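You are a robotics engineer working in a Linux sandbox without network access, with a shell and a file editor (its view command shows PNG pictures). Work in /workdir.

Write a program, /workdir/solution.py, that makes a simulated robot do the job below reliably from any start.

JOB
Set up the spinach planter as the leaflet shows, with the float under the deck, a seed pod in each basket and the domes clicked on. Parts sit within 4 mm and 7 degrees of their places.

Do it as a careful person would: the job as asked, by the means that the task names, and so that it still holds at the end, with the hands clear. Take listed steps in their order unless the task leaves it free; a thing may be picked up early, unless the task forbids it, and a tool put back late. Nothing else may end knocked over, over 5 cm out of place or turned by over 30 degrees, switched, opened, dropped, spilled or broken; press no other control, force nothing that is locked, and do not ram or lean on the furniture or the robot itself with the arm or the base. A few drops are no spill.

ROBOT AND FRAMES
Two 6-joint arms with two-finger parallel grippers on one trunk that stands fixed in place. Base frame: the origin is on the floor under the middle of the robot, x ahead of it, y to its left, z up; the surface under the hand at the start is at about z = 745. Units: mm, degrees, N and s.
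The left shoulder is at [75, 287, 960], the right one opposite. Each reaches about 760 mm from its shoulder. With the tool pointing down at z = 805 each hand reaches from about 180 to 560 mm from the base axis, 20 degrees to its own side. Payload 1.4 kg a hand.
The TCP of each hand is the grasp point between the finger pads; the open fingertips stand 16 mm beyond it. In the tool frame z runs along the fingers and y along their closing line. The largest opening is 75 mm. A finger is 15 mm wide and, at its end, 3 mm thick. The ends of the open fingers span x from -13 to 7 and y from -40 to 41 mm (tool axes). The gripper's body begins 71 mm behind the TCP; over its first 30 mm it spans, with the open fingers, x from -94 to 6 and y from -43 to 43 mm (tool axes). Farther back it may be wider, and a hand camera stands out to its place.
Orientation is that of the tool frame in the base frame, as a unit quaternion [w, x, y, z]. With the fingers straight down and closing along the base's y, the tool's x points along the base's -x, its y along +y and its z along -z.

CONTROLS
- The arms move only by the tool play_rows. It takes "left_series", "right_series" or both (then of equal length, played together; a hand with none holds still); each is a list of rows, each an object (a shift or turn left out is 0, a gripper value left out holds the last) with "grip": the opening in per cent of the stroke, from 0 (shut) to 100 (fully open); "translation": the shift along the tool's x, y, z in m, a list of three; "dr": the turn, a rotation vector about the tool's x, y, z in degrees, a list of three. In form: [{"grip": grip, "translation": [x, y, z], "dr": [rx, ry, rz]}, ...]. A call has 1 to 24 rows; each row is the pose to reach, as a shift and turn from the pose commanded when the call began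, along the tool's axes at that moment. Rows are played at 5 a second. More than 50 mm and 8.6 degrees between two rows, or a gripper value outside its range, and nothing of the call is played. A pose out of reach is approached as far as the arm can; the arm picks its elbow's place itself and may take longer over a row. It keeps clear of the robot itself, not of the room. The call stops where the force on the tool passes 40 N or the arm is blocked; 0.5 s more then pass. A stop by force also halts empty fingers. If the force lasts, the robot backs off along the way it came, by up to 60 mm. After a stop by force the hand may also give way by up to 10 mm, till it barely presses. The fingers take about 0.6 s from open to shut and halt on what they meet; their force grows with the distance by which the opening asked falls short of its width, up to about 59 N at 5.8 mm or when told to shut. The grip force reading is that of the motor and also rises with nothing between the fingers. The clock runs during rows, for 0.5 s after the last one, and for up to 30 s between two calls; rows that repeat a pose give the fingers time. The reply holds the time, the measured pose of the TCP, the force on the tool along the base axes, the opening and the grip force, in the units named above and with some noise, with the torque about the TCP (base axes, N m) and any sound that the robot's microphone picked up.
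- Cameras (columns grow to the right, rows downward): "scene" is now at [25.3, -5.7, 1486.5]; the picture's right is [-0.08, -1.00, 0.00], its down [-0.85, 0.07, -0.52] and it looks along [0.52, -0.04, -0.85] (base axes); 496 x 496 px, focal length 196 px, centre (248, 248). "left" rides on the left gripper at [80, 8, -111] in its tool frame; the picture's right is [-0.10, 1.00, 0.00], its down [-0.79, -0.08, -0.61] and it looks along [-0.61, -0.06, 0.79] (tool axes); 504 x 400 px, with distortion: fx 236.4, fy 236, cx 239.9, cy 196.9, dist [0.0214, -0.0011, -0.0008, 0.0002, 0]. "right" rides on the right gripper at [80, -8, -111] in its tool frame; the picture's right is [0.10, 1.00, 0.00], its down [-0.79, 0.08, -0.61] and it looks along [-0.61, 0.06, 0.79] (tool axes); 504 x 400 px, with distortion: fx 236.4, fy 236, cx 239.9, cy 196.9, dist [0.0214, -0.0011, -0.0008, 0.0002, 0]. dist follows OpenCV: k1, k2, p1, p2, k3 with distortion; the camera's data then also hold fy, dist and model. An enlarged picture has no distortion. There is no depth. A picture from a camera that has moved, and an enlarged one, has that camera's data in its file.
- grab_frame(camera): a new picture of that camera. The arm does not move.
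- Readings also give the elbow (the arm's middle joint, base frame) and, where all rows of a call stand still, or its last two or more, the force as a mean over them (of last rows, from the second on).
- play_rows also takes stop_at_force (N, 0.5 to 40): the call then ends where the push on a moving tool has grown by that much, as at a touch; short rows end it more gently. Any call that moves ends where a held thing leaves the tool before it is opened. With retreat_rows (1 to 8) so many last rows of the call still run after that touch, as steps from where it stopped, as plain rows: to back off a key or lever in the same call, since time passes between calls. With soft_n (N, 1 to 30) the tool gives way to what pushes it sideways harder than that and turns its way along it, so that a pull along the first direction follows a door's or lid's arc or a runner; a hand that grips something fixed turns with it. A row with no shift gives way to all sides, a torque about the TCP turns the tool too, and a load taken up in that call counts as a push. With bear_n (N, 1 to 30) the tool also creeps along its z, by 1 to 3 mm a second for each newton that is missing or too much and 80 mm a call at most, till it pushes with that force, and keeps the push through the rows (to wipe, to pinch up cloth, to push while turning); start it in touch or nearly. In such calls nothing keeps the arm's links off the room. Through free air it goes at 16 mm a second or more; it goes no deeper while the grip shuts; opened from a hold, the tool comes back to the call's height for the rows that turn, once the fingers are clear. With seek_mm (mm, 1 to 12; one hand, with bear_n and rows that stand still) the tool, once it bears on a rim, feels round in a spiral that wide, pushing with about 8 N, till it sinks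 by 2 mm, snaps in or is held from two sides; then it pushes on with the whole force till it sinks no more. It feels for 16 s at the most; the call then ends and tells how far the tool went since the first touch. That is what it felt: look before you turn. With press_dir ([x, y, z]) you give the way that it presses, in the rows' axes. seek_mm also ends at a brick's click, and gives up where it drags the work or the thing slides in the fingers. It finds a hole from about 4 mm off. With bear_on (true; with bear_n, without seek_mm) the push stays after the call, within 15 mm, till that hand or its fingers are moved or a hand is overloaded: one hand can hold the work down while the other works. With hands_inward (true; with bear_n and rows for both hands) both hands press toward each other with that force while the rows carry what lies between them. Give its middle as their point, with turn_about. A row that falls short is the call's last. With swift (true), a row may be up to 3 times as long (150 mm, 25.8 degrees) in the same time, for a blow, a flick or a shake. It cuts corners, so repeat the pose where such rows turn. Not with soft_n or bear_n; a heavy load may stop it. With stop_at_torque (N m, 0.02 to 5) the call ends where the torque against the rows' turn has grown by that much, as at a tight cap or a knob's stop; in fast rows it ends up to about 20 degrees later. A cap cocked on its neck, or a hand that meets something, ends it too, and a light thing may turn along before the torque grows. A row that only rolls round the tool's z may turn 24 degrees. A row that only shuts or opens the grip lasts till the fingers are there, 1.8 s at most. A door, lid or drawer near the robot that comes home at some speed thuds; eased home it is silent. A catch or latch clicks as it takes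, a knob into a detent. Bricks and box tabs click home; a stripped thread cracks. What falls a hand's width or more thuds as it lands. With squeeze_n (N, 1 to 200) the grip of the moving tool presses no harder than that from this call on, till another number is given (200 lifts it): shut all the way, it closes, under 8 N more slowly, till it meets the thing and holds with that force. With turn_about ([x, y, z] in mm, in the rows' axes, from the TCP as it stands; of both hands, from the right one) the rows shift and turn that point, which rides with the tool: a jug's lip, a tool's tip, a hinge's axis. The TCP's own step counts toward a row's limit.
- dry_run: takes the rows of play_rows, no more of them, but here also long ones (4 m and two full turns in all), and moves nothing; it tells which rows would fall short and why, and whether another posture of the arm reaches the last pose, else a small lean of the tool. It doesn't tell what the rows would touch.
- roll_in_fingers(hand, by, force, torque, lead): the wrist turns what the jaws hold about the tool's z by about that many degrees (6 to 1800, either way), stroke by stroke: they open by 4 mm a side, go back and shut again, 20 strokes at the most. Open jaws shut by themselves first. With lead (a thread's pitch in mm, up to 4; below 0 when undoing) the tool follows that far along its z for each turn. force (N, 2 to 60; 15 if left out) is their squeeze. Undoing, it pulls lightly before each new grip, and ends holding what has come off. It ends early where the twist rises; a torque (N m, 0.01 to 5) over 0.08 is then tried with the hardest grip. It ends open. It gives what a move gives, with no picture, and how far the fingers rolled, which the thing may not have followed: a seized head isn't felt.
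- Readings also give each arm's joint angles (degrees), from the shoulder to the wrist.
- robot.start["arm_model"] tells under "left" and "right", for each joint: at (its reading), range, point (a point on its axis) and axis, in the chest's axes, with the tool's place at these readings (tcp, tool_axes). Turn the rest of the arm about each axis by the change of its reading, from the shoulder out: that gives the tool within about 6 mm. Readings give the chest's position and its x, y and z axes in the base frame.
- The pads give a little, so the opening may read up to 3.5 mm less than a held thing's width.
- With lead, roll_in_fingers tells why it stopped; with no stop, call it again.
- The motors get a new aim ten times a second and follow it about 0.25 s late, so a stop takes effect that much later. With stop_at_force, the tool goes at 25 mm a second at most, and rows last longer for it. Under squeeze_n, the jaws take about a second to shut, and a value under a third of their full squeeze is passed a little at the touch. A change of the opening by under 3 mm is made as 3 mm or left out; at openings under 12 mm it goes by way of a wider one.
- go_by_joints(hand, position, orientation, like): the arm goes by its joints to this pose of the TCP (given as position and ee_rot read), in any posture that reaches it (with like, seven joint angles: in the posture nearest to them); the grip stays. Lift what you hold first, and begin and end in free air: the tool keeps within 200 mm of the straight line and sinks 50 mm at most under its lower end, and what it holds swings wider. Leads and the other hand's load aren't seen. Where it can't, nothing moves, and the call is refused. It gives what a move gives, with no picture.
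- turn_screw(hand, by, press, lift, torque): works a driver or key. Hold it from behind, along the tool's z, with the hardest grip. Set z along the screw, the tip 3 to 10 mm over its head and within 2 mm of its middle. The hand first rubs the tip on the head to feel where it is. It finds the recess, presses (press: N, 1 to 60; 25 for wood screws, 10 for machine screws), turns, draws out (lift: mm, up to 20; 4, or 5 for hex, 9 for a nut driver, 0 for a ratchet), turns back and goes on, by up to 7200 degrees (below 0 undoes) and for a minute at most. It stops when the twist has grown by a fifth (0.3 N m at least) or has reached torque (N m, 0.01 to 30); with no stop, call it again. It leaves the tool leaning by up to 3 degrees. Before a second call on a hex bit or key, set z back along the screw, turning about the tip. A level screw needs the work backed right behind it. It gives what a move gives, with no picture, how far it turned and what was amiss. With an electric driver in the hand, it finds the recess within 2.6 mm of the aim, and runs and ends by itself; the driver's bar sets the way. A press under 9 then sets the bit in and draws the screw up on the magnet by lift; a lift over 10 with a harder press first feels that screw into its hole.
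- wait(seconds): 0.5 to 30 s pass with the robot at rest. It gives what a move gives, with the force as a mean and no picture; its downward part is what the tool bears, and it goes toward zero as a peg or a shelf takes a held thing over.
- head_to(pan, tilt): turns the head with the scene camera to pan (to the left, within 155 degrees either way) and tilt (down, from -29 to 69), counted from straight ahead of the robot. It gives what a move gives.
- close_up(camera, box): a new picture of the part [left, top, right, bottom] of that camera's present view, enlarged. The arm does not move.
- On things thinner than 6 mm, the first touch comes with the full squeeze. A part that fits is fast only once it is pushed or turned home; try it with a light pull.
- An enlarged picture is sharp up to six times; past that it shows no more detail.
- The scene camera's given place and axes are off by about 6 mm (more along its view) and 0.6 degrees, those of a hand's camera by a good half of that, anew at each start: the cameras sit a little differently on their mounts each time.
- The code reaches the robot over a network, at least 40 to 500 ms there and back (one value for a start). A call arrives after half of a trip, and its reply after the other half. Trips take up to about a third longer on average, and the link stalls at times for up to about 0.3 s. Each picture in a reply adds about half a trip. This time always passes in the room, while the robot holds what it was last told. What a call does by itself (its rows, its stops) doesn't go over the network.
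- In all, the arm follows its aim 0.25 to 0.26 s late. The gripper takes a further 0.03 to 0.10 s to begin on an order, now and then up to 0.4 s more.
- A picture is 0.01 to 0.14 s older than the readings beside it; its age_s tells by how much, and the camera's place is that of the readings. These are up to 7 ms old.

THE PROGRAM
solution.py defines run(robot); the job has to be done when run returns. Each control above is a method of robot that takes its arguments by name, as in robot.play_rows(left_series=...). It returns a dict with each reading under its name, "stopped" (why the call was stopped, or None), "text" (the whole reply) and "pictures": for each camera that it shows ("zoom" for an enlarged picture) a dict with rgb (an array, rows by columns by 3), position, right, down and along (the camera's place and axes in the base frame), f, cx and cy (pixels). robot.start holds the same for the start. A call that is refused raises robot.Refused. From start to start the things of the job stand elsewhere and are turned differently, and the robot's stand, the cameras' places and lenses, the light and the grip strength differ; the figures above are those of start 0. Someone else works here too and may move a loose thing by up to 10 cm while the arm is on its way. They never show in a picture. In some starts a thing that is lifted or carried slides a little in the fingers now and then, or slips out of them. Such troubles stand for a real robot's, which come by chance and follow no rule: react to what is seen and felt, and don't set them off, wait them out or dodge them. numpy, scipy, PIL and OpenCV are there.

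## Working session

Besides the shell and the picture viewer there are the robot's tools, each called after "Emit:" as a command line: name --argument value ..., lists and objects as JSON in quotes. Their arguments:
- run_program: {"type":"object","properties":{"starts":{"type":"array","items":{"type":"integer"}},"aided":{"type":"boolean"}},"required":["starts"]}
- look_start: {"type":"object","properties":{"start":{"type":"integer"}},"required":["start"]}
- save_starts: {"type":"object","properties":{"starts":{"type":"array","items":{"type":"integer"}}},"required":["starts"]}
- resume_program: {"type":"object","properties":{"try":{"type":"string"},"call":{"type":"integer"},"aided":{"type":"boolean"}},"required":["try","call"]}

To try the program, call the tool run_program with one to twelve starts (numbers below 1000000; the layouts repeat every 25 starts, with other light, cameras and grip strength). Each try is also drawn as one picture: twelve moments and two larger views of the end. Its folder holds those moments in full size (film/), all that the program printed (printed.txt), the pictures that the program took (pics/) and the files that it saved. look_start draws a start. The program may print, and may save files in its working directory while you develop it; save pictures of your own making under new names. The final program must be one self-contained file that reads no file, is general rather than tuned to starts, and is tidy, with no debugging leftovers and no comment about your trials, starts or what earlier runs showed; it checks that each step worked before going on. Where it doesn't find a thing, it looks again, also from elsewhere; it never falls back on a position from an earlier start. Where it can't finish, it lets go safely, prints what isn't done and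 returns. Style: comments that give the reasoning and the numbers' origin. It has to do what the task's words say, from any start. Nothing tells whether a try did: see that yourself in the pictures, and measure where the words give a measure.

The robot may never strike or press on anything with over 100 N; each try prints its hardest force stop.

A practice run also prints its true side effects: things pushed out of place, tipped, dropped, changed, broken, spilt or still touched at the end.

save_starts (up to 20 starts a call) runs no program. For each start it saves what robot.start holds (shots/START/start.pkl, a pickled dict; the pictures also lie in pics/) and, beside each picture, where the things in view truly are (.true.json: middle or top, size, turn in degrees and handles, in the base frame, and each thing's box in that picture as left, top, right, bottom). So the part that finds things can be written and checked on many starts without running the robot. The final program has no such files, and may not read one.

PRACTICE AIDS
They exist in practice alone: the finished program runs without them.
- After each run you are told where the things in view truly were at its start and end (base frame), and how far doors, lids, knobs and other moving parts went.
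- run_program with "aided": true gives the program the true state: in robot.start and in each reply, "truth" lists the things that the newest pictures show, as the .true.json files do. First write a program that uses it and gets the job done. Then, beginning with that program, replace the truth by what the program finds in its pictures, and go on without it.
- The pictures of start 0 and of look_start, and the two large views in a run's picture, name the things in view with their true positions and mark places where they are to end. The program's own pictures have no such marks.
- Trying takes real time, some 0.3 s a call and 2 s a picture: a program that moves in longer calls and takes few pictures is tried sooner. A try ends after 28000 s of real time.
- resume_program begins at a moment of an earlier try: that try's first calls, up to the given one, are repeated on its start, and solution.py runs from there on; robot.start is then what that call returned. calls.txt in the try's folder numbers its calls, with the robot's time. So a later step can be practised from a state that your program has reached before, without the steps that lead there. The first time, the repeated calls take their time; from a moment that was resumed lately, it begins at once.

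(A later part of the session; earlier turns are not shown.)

```bash
cd /workdir && wc src/* && head -c 24000 src/70_job.py
```

```text
   151    693   5098 src/10_geometry.py
   306   2127  15505 src/20_vision.py
   284   2183  14975 src/30_shapes.py
   292   2038  16321 src/40_arm.py
   293   2176  16532 src/50_scene.py
   223   1770  14090 src/55_stock.py
   192   1414  10387 src/60_plan.py
   585   4208  35210 src/70_job.py
  2326  16609 128118 total


# ---------------------------------------------------------------------------
# The job
# ---------------------------------------------------------------------------
ATTEMPTS = 16
# After a part has caught on a rim it is aimed anew, then off to each side in turn, in shares of its play.
DITHER = np.array([(0, 0, 0), (0, 0, 0), (1, 0, 0), (-1, 0, 0), (0, 1, 0), (0, -1, 0)])


class Caught(Trouble):
    """A part did not go down into its seat."""


class Job:
    def __init__(self, robot):
        self.arms = {hand: Arm(robot, hand) for hand in HANDS}
        self.robot, self.scene = robot, None
        self.origin = None  # the pose from which the last part was taken
        self.letdowns = []  # the spots at which picking has failed

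    # -- getting about ------------------------------------------------------
    def travel(self, arm, goal, opening=None, margin=22, park_other=True):
        """Take an arm to these joint angles by a clear route, the other arm out of the way."""
        other = self.arms[OTHER[arm.hand]]
        if park_other:
            self.park(other)
        if not arm.aim_known:
            arm.take_aim()
        way = route(arm, goal, max(opening or 0, arm.opening), self.scene.room(more=other.solids() + other.burden()), margin)
        note("route", arm.hand, len(way), [forward(arm.hand, q)[:3, 3].round() for q in way[1:]]) if arm.held else 0  # dev
        arm.follow(arm.paced(way, 30 if arm.held else 40), opening)

    def park(self, arm):
        arm.local = np.eye(4)
        if abs(arm.q - PARK[arm.hand]).max() > 3:
            self.travel(arm, PARK[arm.hand], margin=35, park_other=False)

    def check(self, seat=None):
        for arm in self.arms.values():
            self.park(arm)
        return self.scene.check(seat)

    # -- getting to know the scene and the arms -----------------------------
    def prepare(self):
        for arm in self.arms.values():
            arm.follow(arm.paced([arm.q, PARK[arm.hand]], 40))
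        self.scene = Scene(self.robot)
        for arm in self.arms.values():
            for _ in range(3):
                if self.calibrate(arm):
                    break
            else:
                raise Trouble(f"the {arm.hand} hand's camera does not show the tank")

    def calibrate(self, arm):
        """Look at the tank from the postures that tell most about the arm's errors, and fit those."""
        scene, tank = self.scene, self.scene.tank
        decks = [thing for thing in scene.loose if thing.shape is DECK]
        target = Group([(TANK, np.eye(4))] + [(DECK, inv(tank) @ deck.pose) for deck in decks])
        middle, room, postures = apply(tank, (40, 0, 50)), scene.room(), []
        arm.forget()
        for roll, side, lean, distance in product((-100, -50, 0, 50, 100), (-30, 0, 30), (-40, -20, 0, 20), (260, 340)):
            R = turn(Z * heading(middle - BASE[arm.hand])) @ turn(vec(side, lean, 0)) @ tool_axes(roll)
            q = inverse(arm.hand, pose(middle - R @ (arm.mount[:3, 3] + distance * unit(vec(-0.25, 0, 1))), R))
            if slack(q) > 3 and room.gaps(arm.balls(q, 75)).min() > 45:
                postures.append((q, arm.sensitivity(q, arm.camera(q), tank)[0] / vec(0.6, 0.6, 0.6, 0.15, 0.15, 0.15)[:, None]))
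        for _ in range(min(11, len(postures))):
            gains = [np.linalg.slogdet(np.eye(6) + J @ arm.covariance @ J.T)[1] - 0.004 * abs(q - arm.q).max() for q, J in postures]
            self.travel(arm, postures.pop(int(np.argmax(gains)))[0], 75, margin=45)
            view, starts = arm.look(), [tank]
            if len(arm.sightings) < 3:
                rolled = [pose(view.eye, turn(view.pose[:3, 2] * roll)) @ shifted(tank, -view.eye) for roll in range(-8, 9, 2)]
                starts = [T for T, _ in sorted((slide(view, target, T, 40, 2) for T in rolled), key=lambda s: -s[1])[:3]]
            prior = np.linalg.inv(4 * arm.doubt(view.angles, tank))
            fit = max((Fit(view, target, tank, prior, T, (8, 6, 4, 2.5, 2, 2)) for T in starts), key=lambda f: f.count)
            note("calib", arm.hand, fit.count, round(fit.support, 2), round(fit.weakest, 2), gap(tank, fit.pose))  # dev
            if fit.support > 0.7:
                arm.learn(view, fit, tank)
            if len(arm.sightings) == 7:
                break
        # All this is void if someone has moved the tank or the deck meanwhile.
        self.check()
        scene.survey()
        moves = [gap(tank, scene.tank)] + [gap(deck.pose, scene.last_seen[DECK]) for deck in decks]
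        note(arm.errors, moves)  # dev
        return len(arm.sightings) >= 5 and all(norm(move[:3]) < 1.5 for move in moves)

    # -- looking ------------------------------------------------------------
    def find_again(self, arm, thing):
        """The part as the hand camera shows it now; its neighbours are listed anew as well."""
        scene, shape, found = self.scene, thing.shape, []
        long = shape in (DECK, BAR, POST)
        view = arm.look(None if long else thing.middle + corners((-60, -60, 0), (60, 60, 1)), 0)
        if not long or shape is POST and thing.pose[2, 2] < 0.5:
            found = scene.search(view, thing)
        same = [t for t, quality in found if t.shape is shape and quality > 0.55 + norm(t.middle - thing.middle) / 400]
        same.sort(key=lambda t: norm(t.middle - thing.middle))
        if not same:  # what is long, or has no wood behind it, is found by its edges alone
            view.blockers = scene.solids(without=[thing])
            in_holder = Room(scene.holder.solids).gaps(balls_at(thing.pose, shape.balls))[0] < -3
            prior = spread((1.5, 1.5, 1), (2, 2, 1)) if in_holder else spread((8, 8, 1.5), (0.5, 1, 2) if long else 2)
            start = thing.pose if long else slide(view, shape, thing.pose, 12 * view.scale(thing.middle))[0]
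            fit = Fit(view, shape, thing.pose, prior, start, (8, 6, 4, 2.5, 2))
            note("edges", shape.name, round(fit.support, 2), round(fit.weakest, 2), fit.count, gap(thing.pose, fit.pose), off_truth(shape, fit.pose))  # dev
            same = [Thing(shape, fit.pose)] * (fit.weakest > (0.35 if long else 0.55))
        keep("again", view, shape, same[0].pose if same else thing.pose, arm)  # dev
        note("again", [(round(q, 2), off_truth(t.shape, t.pose)) for t, q in found])  # dev
        if not same:
            raise Trouble(f"the {shape.name} is not where it was seen")
        scene.loose.remove(thing)
        for neighbour in [t for t, quality in found if quality > 0.8] + same[:1]:
            scene.merge(neighbour)
        return same[0]

    def still_there(self, arm, thing):
        """A last look from close by, as someone may have moved the part."""
        view = arm.look(thing.points if thing.shape not in (DECK, BAR, POST) else None)
        view.blockers = self.scene.solids(without=[thing])
        fit = Fit(view, thing.shape, thing.pose, spread(1.5, 1.5 if thing.shape is not POST else 0.5), reaches=(8, 5, 3, 2))
        keep("close", view, thing.shape, fit.pose, arm)  # dev
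        note("close", round(fit.support, 2), round(fit.weakest, 2), fit.count, round(fit.surprise, 1), gap(thing.pose, fit.pose), off_truth(thing.shape, fit.pose))  # dev
        if fit.support < 0.45:
            raise Trouble(f"the {thing.shape.name} is no longer under the hand")

    def see_held(self, arm, view, error):
        """Refit the held part's pose in the fingers; `error` is how well the view knows the tool, in mm.

        Mostly the part is where it was gripped, and the picture adds little. It is taken to have
        slid or swung between the pads only if its edges fit clearly better so.
        """
        shape, tool = arm.held.shape, arm.tool
        expected, axes, pad = tool @ arm.held.pose, np.kron(np.eye(2), tool[:3, :3]), tool @ pose(PAD)
        still = axes @ arm.held_doubt @ axes.T + np.linalg.inv(spread(error, error / 5))
        depth = depth_doubt(view, expected[:3, 3])
        fit = best = Fit(view, shape, expected, np.linalg.inv(still + depth), reaches=(5, 3, 2, 2))
        starts, reach = [expected], 1
        if fit.weakest < 0.5:
            coarse, reach = view.coarse(pad[:3, 3], 1.0), 2
            swung = [pad @ pose(R=turn(Y * degrees)) @ inv(pad) @ expected for degrees in range(-40, 41, 4)]
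            tried = sorted((slide(coarse, shape, T, 14 * coarse.scale(pad[:3, 3])) for T in swung), key=lambda s: -s[1])
            starts += [T for T, _ in tried[:3]]
        slid = still + reach ** 2 * np.linalg.inv(spread_about(pad, expected, (5, 1, 5), (3, 8, 3)))
        other = max((Fit(view, shape, expected, np.linalg.inv(slid + depth), T, (14, 10, 6, 4, 2.5, 2)[2 * (T is not expected):])
                     for T in starts), key=lambda f: f.support + f.weakest - f.surprise / 100)
        note("held", round(fit.support, 2), round(fit.weakest, 2), fit.count, round(fit.surprise, 1), gap(expected, fit.pose), "slid", round(other.support, 2), round(other.weakest, 2), gap(expected, other.pose), off_truth(shape, fit.pose))  # dev
        if other.support + other.weakest > fit.support + fit.weakest + 0.3 or fit.surprise > 25:
            best = other
            note("TAKEN as slid", off_truth(shape, best.pose))  # dev
        keep("held", view, shape, best.pose, arm)  # dev
        if best.support > 0.5:
            T, doubt = best.with_doubt(still if best is fit else slid, UNMODELLED + depth)
            arm.held, arm.held_doubt = Thing(shape, inv(tool) @ T), axes.T @ doubt @ axes

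    def glance_at_held(self, arm):
        """By the hand's own camera. Only the edges that show against the wood are trusted."""
        view = arm.look(apply(arm.tool, arm.held.points))
        view.fingers += self.scene.solids() if arm.held.shape not in (DECK, BAR) else []
        self.see_held(arm, view, 0.3)

    def take_bearings(self, arm):
        """The calibration leaves up to 3 mm. The hand camera's sight of the planter removes that, for this posture."""
        view, tank = arm.look(), self.scene.tank
        view.blockers, doubt = arm.burden(), 4 * arm.doubt(view.angles, tank)
        fit = Fit(view, self.scene.planter(), tank, np.linalg.inv(doubt), reaches=(8, 6, 4, 2.5, 2))
        keep("bearings", view, TANK, fit.pose, arm)  # dev
        before = arm.tool @ pose(PAD)  # dev
        if fit.support > 0.65 and fit.count > 40:
            arm.local = tank @ inv(fit.with_doubt(doubt, depth_doubt(view, apply(arm.tool, PAD), 0.004))[0]) @ arm.local
        note("bearings", round(fit.support, 2), round(fit.weakest, 2), fit.count, gap(before, arm.tool @ pose(PAD)), arm.held and off_truth(arm.held.shape, arm.tool @ arm.held.pose))  # dev

    def oversee(self, arm):
        """By the scene camera: how far the tank has been moved, and where a long part is beside it."""
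        view = self.scene.tank_view(np.vstack([solid.points for solid in arm.burden()] + [arm.tool[:3, 3]]))
        view.blockers = arm.solids() + arm.burden()
        moved = self.scene.find_tank(view)
        if arm.held and arm.held.shape in (DECK, BAR):
            view.blockers, view.fingers = self.scene.assembly(TANK.walls), arm.solids()
            self.see_held(arm, view, 0.7)
        elif arm.held:  # dev
            view.blockers, view.fingers = self.scene.assembly(), arm.solids()  # dev
            keep("over", view, arm.held.shape, arm.tool @ arm.held.pose, arm)  # dev
        return moved

    # -- picking ------------------------------------------------------------
    def plan(self, seat, things, gently=True):
        """The best (arm, thing, grasp, stance) for bringing one of these things to a seat.

        If there is none, the fingers may push the small parts beside it out of their way.
        """
        scene, grasps, best, limit = self.scene, grasps_of(seat.shape), None, np.inf
        small = [] if gently else [thing for thing in scene.loose if thing.shape in (BASKET, POD, DOME)]
        places = {hand: placing(arm, seat, scene.tank, grasps, scene.room()) for hand, arm in self.arms.items()}
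        picks = [(arm, thing, picking(arm, thing, grasps, scene.room(without=small + [thing])))
                 for arm in self.arms.values() for thing in things]
        for arm, thing, pick in picks:
            limit, i = best_grasp(pick, places[arm.hand], limit)
            if i is not None:
                best = arm, thing, grasps[i], pick.best(i)
        # A part that lies the wrong way up for both hands is passed from one to the other. Which height
        # the first hand takes decides whether the second has room, so each height is tried.
        own, heights = np.array([g.cost for g in grasps]) / 2 + 8, np.round([apply(g.pose, PAD)[2] / 8 for g in grasps])
        for arm, thing, pick in picks if isinstance(seat.shape, Lathe) and limit > 14 else ():
            for height in np.unique(heights):
                order = [i for i in np.argsort(own + pick.bounds.min(1)) if heights[i] == height][:20]
                for i in sorted(order, key=lambda i: own[i] + pick.best(i).cost)[:2]:
                    first = own[i] + pick.best(i).cost
                    for cost, _ in second_grasps(grasps[i], places[OTHER[arm.hand]])[:1] if first < limit else ():
                        if first + cost < limit:
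                            limit, best = first + cost, (arm, thing, grasps[i], pick.best(i))
        if best is None and gently:
            return self.plan(seat, things, False)
        if best is None:
            raise Trouble(f"no way to bring a {seat.shape.name} to its place")
        note("plan", best[0].hand, round(limit, 1), best[1].middle, "tilt", round(angle(best[1].pose[:3, 2], Z)), "q", best[0].roughly(best[3].tool).round(), best[3].opening, "hold", apply(best[2].pose, PAD), round(angle(best[2].pose[:3, 2], -Z)))  # dev
        return best

    def candidates(self, shape):
        """The parts of one kind that have let the hand down least often."""
        things = [thing for thing in self.scene.loose if thing.shape is shape]
        counts = [sum(norm(spot - thing.middle) < 15 for spot in self.letdowns) for thing in things]
        if not things or min(counts) >= 3:
            self.sweep(shape)
            things = [thing for thing in self.scene.loose if thing.shape is shape]
            counts = [sum(norm(spot - thing.middle) < 15 for spot in self.letdowns) for thing in things]
        if not things:
            raise Trouble(f"no {shape.name} is in sight")
        return [thing for thing, count in zip(things, counts) if count == min(counts)]

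    def sweep(self, shape):
        """Look for a part with the hand cameras, from all over the bench."""
        scene, known = self.scene, [thing.middle for thing in self.scene.loose]
        for arm in self.arms.values() if isinstance(shape, Lathe) else ():
            for x, y in ((280, 470), (430, 470), (430, 250), (280, 250), (280, 30), (430, 30)):
                at = vec(x, y * SIDE[arm.hand], 950)
                q = arm.roughly(pose(at, tool_axes(heading(at - BASE[arm.hand]), 5)))
                if slack(q) > 2 and scene.room().gaps(arm.balls(q, 75)).min() > 20:
                    self.travel(arm, q, 75)
                    new = [thing for thing, quality in scene.search(arm.look())
                           if quality > 0.6 and all(norm(thing.middle - middle) > 22 for middle in known)]
                    for thing in new:
                        scene.merge(thing)
                    if any(thing.shape is shape for thing in new):
                        return

    def pick(self, seat):
        shape = seat.shape
        arm, thing, grasp, stance = self.plan(seat, self.candidates(shape))
        self.letdowns.append(thing.middle)
        # The hand camera is best at placing the part from close to the posture in which it is taken.
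        for _ in range(3):
            self.travel(arm, arm.solve(backed(stance.tool, STANDOFF)), stance.opening)
            arm, thing, grasp, stance = self.plan(seat, [self.find_again(arm, thing)])
            step = gap(arm.tool, backed(stance.tool, STANDOFF))
            if norm(step[:3]) < 20 and norm(step[3:]) < 18:
                break
        else:
            self.travel(arm, arm.solve(backed(stance.tool, STANDOFF)), stance.opening)
        arm.glide(backed(stance.tool, STANDOFF - 10), backed(stance.tool, 32), grip=stance.opening)
        self.still_there(arm, thing)
        self.take(arm, shape, grasp, stance.tool)
        self.origin = thing.pose
        self.scene.loose.remove(thing)
        arm.glide(shifted(stance.tool, rise_of(thing, self.scene.room()) * Z), speed=8)
        self.letdowns.pop()
        return arm

    def take(self, arm, shape, grasp, tool):
        """Go in and shut the fingers on a part for which `tool` is the right pose."""
        arm.glide(tool, speed=8)
        note("reach", gap(tool @ pose(PAD), arm.tool @ pose(PAD)))  # dev
        if norm(apply(arm.tool, PAD) - apply(tool, PAD)) > 8:
            raise Trouble(f"the fingers met something on their way to the {shape.name}")
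        arm.settle(tool, PAD, vec(2.5, 2.5, 2, 3, 3, 1.5 if shape in (DECK, BAR) else 3), 3)
        arm.grip(0, squeeze_n=shape.squeeze)
        note("grip", gap(tool @ pose(PAD), arm.tool @ pose(PAD)), "width", arm.opening, round(grasp.width))  # dev
        if not -6 < arm.opening - grasp.width < 4:
            raise Trouble(f"the fingers closed to {arm.opening:.0f} mm on the {shape.name}")
        # The pads centre the part between them and square it; along their faces it stays as it stood.
        off = gap(pose(PAD), inv(arm.tool) @ tool @ pose(PAD)) * (1, 0, 1, 0, 1, 0)
        arm.held, arm.held_width = Thing(shape, nudged(pose(PAD), off) @ pose(-PAD) @ inv(grasp.pose)), arm.opening
        arm.held_doubt = np.linalg.inv(spread_about(pose(PAD), arm.held.pose, (1, 0.5, 1), (1, 1.5, 1)))

    def hand_over(self, giver, seat):
        """Pass the held part to the other hand, over the board behind the tank."""
        scene, taker, shape = self.scene, self.arms[OTHER[giver.hand]], seat.shape
        place = placing(taker, seat, scene.tank, grasps_of(shape), scene.room())
        first = Grasp(inv(giver.held.pose), giver.opening, 0)
        tool, grasp = meeting(giver, taker, second_grasps(first, place), scene.room(), apply(scene.tank, (110, 0, 180)))
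        self.travel(giver, giver.solve(tool))
        self.glance_at_held(giver)
        tool = giver.tool @ giver.held.pose @ grasp.pose
        note("meet", tool[:3, 3], giver.q, taker.solve(tool), "hold", apply(grasp.pose, PAD), round(angle(grasp.pose[:3, 2], -Z)))  # dev
        self.travel(taker, taker.solve(backed(tool, STANDOFF)), grasp.width + 18, park_other=False)
        # So far from where they were calibrated, the arms disagree by some millimetres: the taker looks itself.
        T = giver.tool @ giver.held.pose
        view = taker.look(apply(T, shape.skin), 35)
        view.blockers = giver.solids()
        fit = Fit(view, shape, T, spread(3, 2), reaches=(8, 6, 4, 2.5, 2))
        keep("passed", view, shape, fit.pose, taker)  # dev
        note("passed", round(fit.support, 2), round(fit.weakest, 2), fit.count, gap(T, fit.pose), off_truth(shape, fit.pose))  # dev
        if fit.support > 0.5 and fit.count > 20:
            tool = fit.with_doubt(np.linalg.inv(fit.prior), depth_doubt(view, T[:3, 3], 0.03))[0] @ grasp.pose
        taker.glide(backed(tool, 30))
        self.take(taker, shape, grasp, tool)
        taker.held_doubt = 4 * taker.held_doubt
        giver.held = None
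        giver.grip(first.width + 14)
        giver.glide(backed(giver.tool, 50))
        self.park(giver)
        return taker

    # -- placing ------------------------------------------------------------
    def orient(self, arm, seat):
        """Choose which way the held part is to face in its seat, as round ones may face any way.

        Returns the height and the opening at which to let go, or None if the hand cannot get there.
        """
        scene, held = self.scene, arm.held
        stance = placing(arm, seat, scene.tank, [Grasp(inv(held.pose), arm.opening + 1, 0)], scene.room()).best(0)
        if stance.tool is None:
            return None
        T = inv(scene.tank @ seat.pose) @ stance.tool @ held.pose
        arm.held = Thing(held.shape, held.pose @ pose(R=T[:3, :3].T))
        return T[2, 3], stance.opening

    def tool_for(self, arm, T):
        """The tool's pose that puts the held part at T in the tank's frame."""
        return self.scene.tank @ T @ inv(arm.held.pose)

    def lookout(self, arm, seat):
        """A posture beside the seat at which the held part shows against wood; rather behind the tank,
        where a part that slips out stays on the bench."""
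        options, room, assembly = [], self.scene.room(), self.scene.assembly()
        for aside, up in product((60, 80, 105, -60, -80, 0), (HOVER, HOVER + 20)):
            tool = self.tool_for(arm, shifted(seat.gates[0], (aside, 0, up)))
            q = arm.roughly(tool)
            if slack(q) > 2 and room.gaps(arm.balls(q, arm.opening)).min() > 10:
                eye, points = apply(tool, arm.mount[:3, 3]), apply(tool @ arm.held.pose, arm.held.shape.balls[:, :3])
                behind = np.any([solid.hides(eye, 3 * points - 2 * eye) for solid in assembly], 0).mean()
                options.append((4 * behind + abs(aside) / 100 + (aside < 0) + up / 50 + strain(q) / 2, tool))
        return arm.solve(min(options, key=lambda o: o[0])[1] if options else self.tool_for(arm, shifted(seat.gates[0], HOVER * Z)))

    def miss(self, arm, T):
        """By how much the ends of the held part lie beside and above where pose T has them."""
        ends = arm.held.shape.ends
        off = apply(inv(self.scene.tank) @ arm.tool @ arm.held.pose, ends) - apply(T, ends)
        return np.hypot(off[:, 0], off[:, 1]).max(), off[:, 2].max()

    def lower(self, arm, T):
        """Returns by how much the part stays above T. The soft arm stops short where it catches."""
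        arm.glide(self.tool_for(arm, T), speed=6)
        if arm.held.shape in (DECK, BAR):  # a long part swings in the fingers instead
            self.oversee(arm)
        note("lower", np.round(self.miss(arm, T), 1), arm.reply[arm.hand + "_force"], off_truth(arm.held.shape, arm.tool @ arm.held.pose))  # dev
        return self.miss(arm, T)[1]

    def lower_home(self, arm, T, play):
        short = self.lower(arm, T)
        if short > 4.5 or self.miss(arm, T)[0] > play + 4:
            raise Caught(f"the {arm.held.shape.name} ended {short:.0f} mm above and {self.miss(arm, T)[0]:.0f} mm beside its place")

    def wiggle(self, arm, T):
        """Two small circles, bearing on the rim with 2 or 3 N: the part drops in from 3 mm off."""
        steps = np.arange(19)
        radii = 4 * np.minimum(1, np.minimum(steps + 1, steps[::-1]) / 3)
        arm.follow([arm.solve(self.tool_for(arm, shifted(T, turn(Z * 40 * k) @ X * r))) for k, r in zip(steps, radii)])
        note("wiggled", np.round(self.miss(arm, T), 1), off_truth(arm.held.shape, arm.tool @ arm.held.pose))  # dev

    def line_up(self, arm, seat, gate):
        long = seat.shape in (DECK, BAR)
        tolerance = vec(seat.play / 2, seat.play / 2, 2, 0.6 if long else 1, 1, 0.3 if long else 5)
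        for _ in range(3):
            arm.settle(self.tool_for(arm, gate), arm.held.pose[:3, 3], tolerance)
            moved = self.oversee(arm)
            note("lined", np.round(self.miss(arm, gate), 1), round(moved, 1))  # dev
            if moved > 8:
                raise Trouble("the tank has been moved")
            if not 0.7 * seat.play < self.miss(arm, gate)[0] < 8:
                break
        if self.miss(arm, gate)[0] > seat.play + 2 or self.miss(arm, gate)[1] > 5:
            raise Trouble(f"the {seat.shape.name} does not come into line")

    def place(self, arm, seat, aside):
        if not self.orient(arm, seat):
            if not isinstance(seat.shape, Lathe):
                raise Trouble(f"the {seat
```

```bash
cd /workdir && tail -c +24001 src/70_job.py
```

```text
.shape.name} sits askew in the fingers")
            arm = self.hand_over(arm, seat)
            self.orient(arm, seat)
        self.travel(arm, self.lookout(arm, seat))
        self.glance_at_held(arm)
        self.oversee(arm)
        way = self.orient(arm, seat)
        if not way:
            raise Trouble(f"the {seat.shape.name} sits askew in the fingers")
        note("place", "q", arm.q.round(), way)  # dev
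        gates = [shifted(gate, aside) for gate in seat.gates]
        self.travel(arm, arm.solve(self.tool_for(arm, shifted(gates[0], HOVER * Z))), margin=8)
        arm.glide(self.tool_for(arm, gates[0]), speed=8)
        if seat.shape not in (DECK, BAR):  # these hide the tank from the hand camera
            self.take_bearings(arm)
        self.line_up(arm, seat, gates[0])
        for above, gate in zip(gates, gates[1:]):
            self.lower_home(arm, shifted(above, (gate - above)[2, 3] * Z), seat.play)
            self.line_up(arm, seat, gate)
        goal, (drop, opening) = shifted(seat.pose, aside), way
        if seat.rim:
            past = shifted(goal, max(seat.rim - 6, drop) * Z)
            if self.lower(arm, past) > 3:
                self.wiggle(arm, past)
            if seat.rim - 14 > drop:
                self.lower_home(arm, shifted(goal, (seat.rim - 14) * Z), seat.play)
        self.lower_home(arm, shifted(goal, drop * Z), seat.play)
        self.let_go(arm, opening)

    def let_go(self, arm, opening):
        """The fingers first open just a little, so that a part that was under strain stays between them."""
        self.scene.last_seen[arm.held.shape], arm.held = arm.tool @ arm.held.pose, None
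        arm.grip(min(arm.opening + 5, opening), opening)
        arm.glide(backed(arm.tool, STANDOFF))

    def click_home(self, seat):
        """Press a dome down with shut fingertips till it clicks. That takes about 15 N."""
        scene, top = self.scene, seat.shape.height * Z
        # At a lean of 10 degrees the push runs through the wrist's axis. The lower corner of the tips touches.
        tips = [grasp_at(top, tool_axes(0, lean), 0, abs(lean - 10) / 15, TIP) for lean in range(5, 41, 5)]
        room = scene.room()
        choices = [(tip.cost + stances.best(i).cost, arm, stances.best(i).tool) for arm in self.arms.values()
                   for stances in [Stances(arm, DOME, scene.tank @ seat.pose, tips, room, 20, [(3, 0, 0)])] for i, tip in enumerate(tips)]
        _, arm, tool = min(choices, key=lambda choice: choice[0])
        if tool is None:
            raise Trouble("no way to press the dome")
        tool = inv(scene.tank) @ shifted(tool, -3 * Z)
        self.travel(arm, arm.solve(scene.tank @ shifted(tool, 25 * Z)), 0)
        if self.oversee(arm) > 8:
            raise Trouble("the tank has been moved")
        self.take_bearings(arm)
        tool, clicks = scene.tank @ tool, arm.clicks
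        arm.glide(shifted(tool, 6 * Z), speed=8)
        arm.settle(shifted(tool, 6 * Z), TIP, vec(1.5, 1.5, 2, 3, 3, 5))
        arm.glide(shifted(tool, -4 * Z), speed=5)
        note("touch", arm.hand, arm.q.round(), gap(tool @ pose(TIP), arm.tool @ pose(TIP)))  # dev
        q = arm.solve(shifted(tool, -2 * Z))
        for forces in ((4, 8, 12, 15), (18,), (21,), (24,), (27,)):
            arm.follow([q] * len(forces), push=forces)
            note("push", forces[-1], gap(tool @ pose(TIP), arm.tool @ pose(TIP)), arm.reply[arm.hand + "_force"], off_truth(seat.shape, scene.tank @ seat.pose))  # dev
            if arm.clicks > clicks:
                break
        arm.follow([q] * 3, push=np.array([2, 1, 0]) * forces[-1] / 3, rest=0)
        arm.glide(shifted(tool, 25 * Z))

    def lift_off(self, seat):
        """Take a dome that does not click off its basket and set it down. The pod keeps it near its seat."""
        scene = self.scene
        arm, _, grasp, stance = self.plan(seat, [Thing(DOME, scene.tank @ shifted(seat.pose, 3 * Z))])
        self.travel(arm, arm.solve(backed(stance.tool, STANDOFF)), stance.opening)
        if self.oversee(arm) > 3:
            raise Trouble("the tank has been moved")
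        self.take(arm, DOME, grasp, stance.tool)
        arm.glide(shifted(stance.tool, 35 * Z), speed=6)
        self.origin = scene.tank @ pose((100, seat.pose[1, 3], 0))
        self.put_down(arm)

    # -- when things go wrong -----------------------------------------------
    def draw_back(self):
        """Free the hands: empty ones back along the fingers, one that holds a part upwards."""
        for arm in sorted(self.arms.values(), key=lambda arm: bool(arm.held)):
            if abs(arm.q - PARK[arm.hand]).max() > 3:
                if not arm.held and arm.opening > 3 and arm.reply[arm.hand + "_gripper_force"] > 4:
                    arm.grip(arm.opening + 14)
                up = rise_of(Thing(arm.held.shape, arm.tool @ arm.held.pose), self.scene.room()) if arm.held else 0
                goals = [shifted(arm.tool, up * Z)] * bool(up) + [backed(arm.tool, mm) for mm in (50, 25)]
                for goal in [goal for goal in goals if slack(arm.roughly(goal)) > 0][:1]:
                    arm.glide(goal, speed=8)

    def put_down(self, arm):
        """Set the held part back where it came from, or on the nearest free spot of the board."""
        scene, shape, room = self.scene, arm.held.shape, self.scene.room()
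        arm.local = np.eye(4)
        axes = [self.origin[:3, :3]] if shape in (DECK, BAR) else [
            turn(Z * yaw) @ turn(Y * tilt) for tilt in POSTURES[shape][shape is POST:] for yaw in range(0, 360, 45 if tilt % 180 else 360)]
        spots = apply(scene.board.pose, [(x, y, 0) for x in range(-90, 131, 55) for y in range(-330, 331, 55)])
        poses = [pose(spot - R @ shape.middle * (1, 1, 0) - (shape.balls[:, :3] @ R[2] - shape.balls[:, 3]).min() * Z, R)
                 for spot in sorted(spots, key=lambda spot: norm(spot - self.origin[:3, 3])) for R in axes]
        for T in [self.origin] + poses:
            if room.gaps(balls_at(T, shape.balls))[2:].min() > (2 if T is self.origin else 25):
                spot = Seat(shape, inv(scene.tank) @ T, [inv(scene.tank) @ shifted(T, 15 * Z)], 5, (2, 5, 8))
                way = self.orient(arm, spot)
                if way:
                    self.travel(arm, arm.solve(self.tool_for(arm, shifted(spot.gates[0], HOVER * Z))))
                    arm.glide(self.tool_for(arm, shifted(spot.pose, way[0] * Z)), speed=6)
                    return self.let_go(arm, way[1])
        raise Trouble(f"no free spot for the {shape.name}")

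    # -- the leaflet's steps ------------------------------------------------
    def seats(self):
        """The seats in the leaflet's order. Each is worked out from how the parts before it have come to sit."""
        def seat(shape, T, heights, play, drops, rim=None):
            return Seat(shape, T, [shifted(T, height * Z) for height in heights], play, drops, rim)

        def fitted(shape):
            return [thing.pose for thing in self.scene.fitted if thing.shape is shape]

        yield seat(FLOAT, pose((0, FLOAT_Y, FLOOR_Z)), (70, 16), 2.5, (2, 4, 7), 13)
        # The deck goes over the float's rod first, wherever that stands, and then into the tank's rim.
        rod = apply(fitted(FLOAT)[0], FLOAT.height * Z) - FLOAT_Y * Y
        yield Seat(DECK, pose(LEDGE_Z * Z), [pose(rod + 4 * Z), pose((0, 0, TANK_HEIGHT + 4))], 1.4, (0, 3), 8)
        # Each arm fills the row from its far end, so that it need not reach over what is there.
        holes = [level(fitted(DECK)[0] @ pose(y * Y), 0) for y in HOLES_Y]
        for T in holes[::-1]:
            yield seat(BASKET, shifted(T, BASKET_Z * Z), (44,), 4, (3, 5, 7, 9))
        for T in holes[::-1]:
            yield seat(POD, shifted(T, POD_Z * Z), (55,), 4, (4, 7, 10, 13, 17, 22))
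        for T in holes:
            yield seat(DOME, shifted(T, DOME_Z * Z), (22, 10), 2.2, (-2,), 5.6)
        for y in (SOCKET_Y, -SOCKET_Y):
            yield seat(POST, pose((0, y, POST_Z)), (55,), 1.7, (2, 5), 50)
        left, right = (apply(T, POST.height * Z) for T in fitted(POST))
        yield seat(BAR, pose((left + right) / 2 * (1, 1, 0) + BAR_Z * Z, turn(Z * (heading(left - right) - 90))), (29,), 1.5, (2, 5))

    def carrier(self):
        return next((arm for arm in self.arms.values() if arm.held), None)

    def clicks(self):
        return sum(arm.clicks for arm in self.arms.values())

    def aim(self, seat, caught):
        """How far beside its seat a part is aimed: a dome at its basket, and any part by turns."""
        under = [thing.pose - seat.pose for thing in self.scene.fitted if thing.shape is BASKET and seat.shape is DOME]
        return seat.play * DITHER[caught % len(DITHER)] + min([D[:3, 3] * (1, 1, 0) for D in under], key=norm, default=0)

    def fill(self, seat):
        """Bring a part into its seat and see that it is there, taking what happens as it comes."""
        caught, failures, presses, clicks, upset = 0, 0, 0, self.clicks(), False
        for _ in range(ATTEMPTS):
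            try:
                if upset:
                    self.draw_back()
                upset = False
                if not self.carrier():
                    thing, failures = self.check(seat), 0
                    if thing and (seat.shape is not DOME or self.clicks() > clicks):
                        return self.scene.accept(thing)
                    if thing:
                        presses += 1
                        self.click_home(seat) if presses % 3 else self.lift_off(seat)
                        continue
                    self.scene.survey()
                    self.pick(seat)
                    clicks = self.clicks()
                if failures < (6 if seat.shape is POST else 4):
                    self.place(self.carrier(), seat, self.aim(seat, caught))
                else:  # a new grip may go better
                    self.put_down(self.carrier())
            except (Trouble, ValueError) as trouble:
                print(f"{trouble}; trying again")
                dev_trace(trouble)  # dev
                caught, failures, upset = caught + isinstance(trouble, Caught), failures + 1, True
        raise Trouble(f"a {seat.shape.name} is still not in its place")

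    def give_up(self):
        """Leave nothing in the fingers and the hands clear, as far as that can be done."""
        steps = [self.draw_back] + [lambda arm=arm: self.put_down(arm) for arm in self.arms.values() if arm.held]
        for step in steps + [lambda arm=arm: self.park(arm) for arm in self.arms.values()]:
            try:
                step()
            except Trouble as trouble:
                print(trouble)


def run(robot):
    job = Job(robot)
    try:
        dev_start(job) or job.prepare()  # dev
        job.prepare()  # final
        for seat in job.seats():
            if dev_skip(job, seat):  # dev
                continue  # dev
            job.fill(seat)
        print("The planter is set up.")
    except Trouble as trouble:
        print(f"Giving up: {trouble}.")
        print("Not done:", ", ".join(shape.name for shape in job.scene.wanted) if job.scene else "everything")
        if job.scene:
            job.give_up()
```

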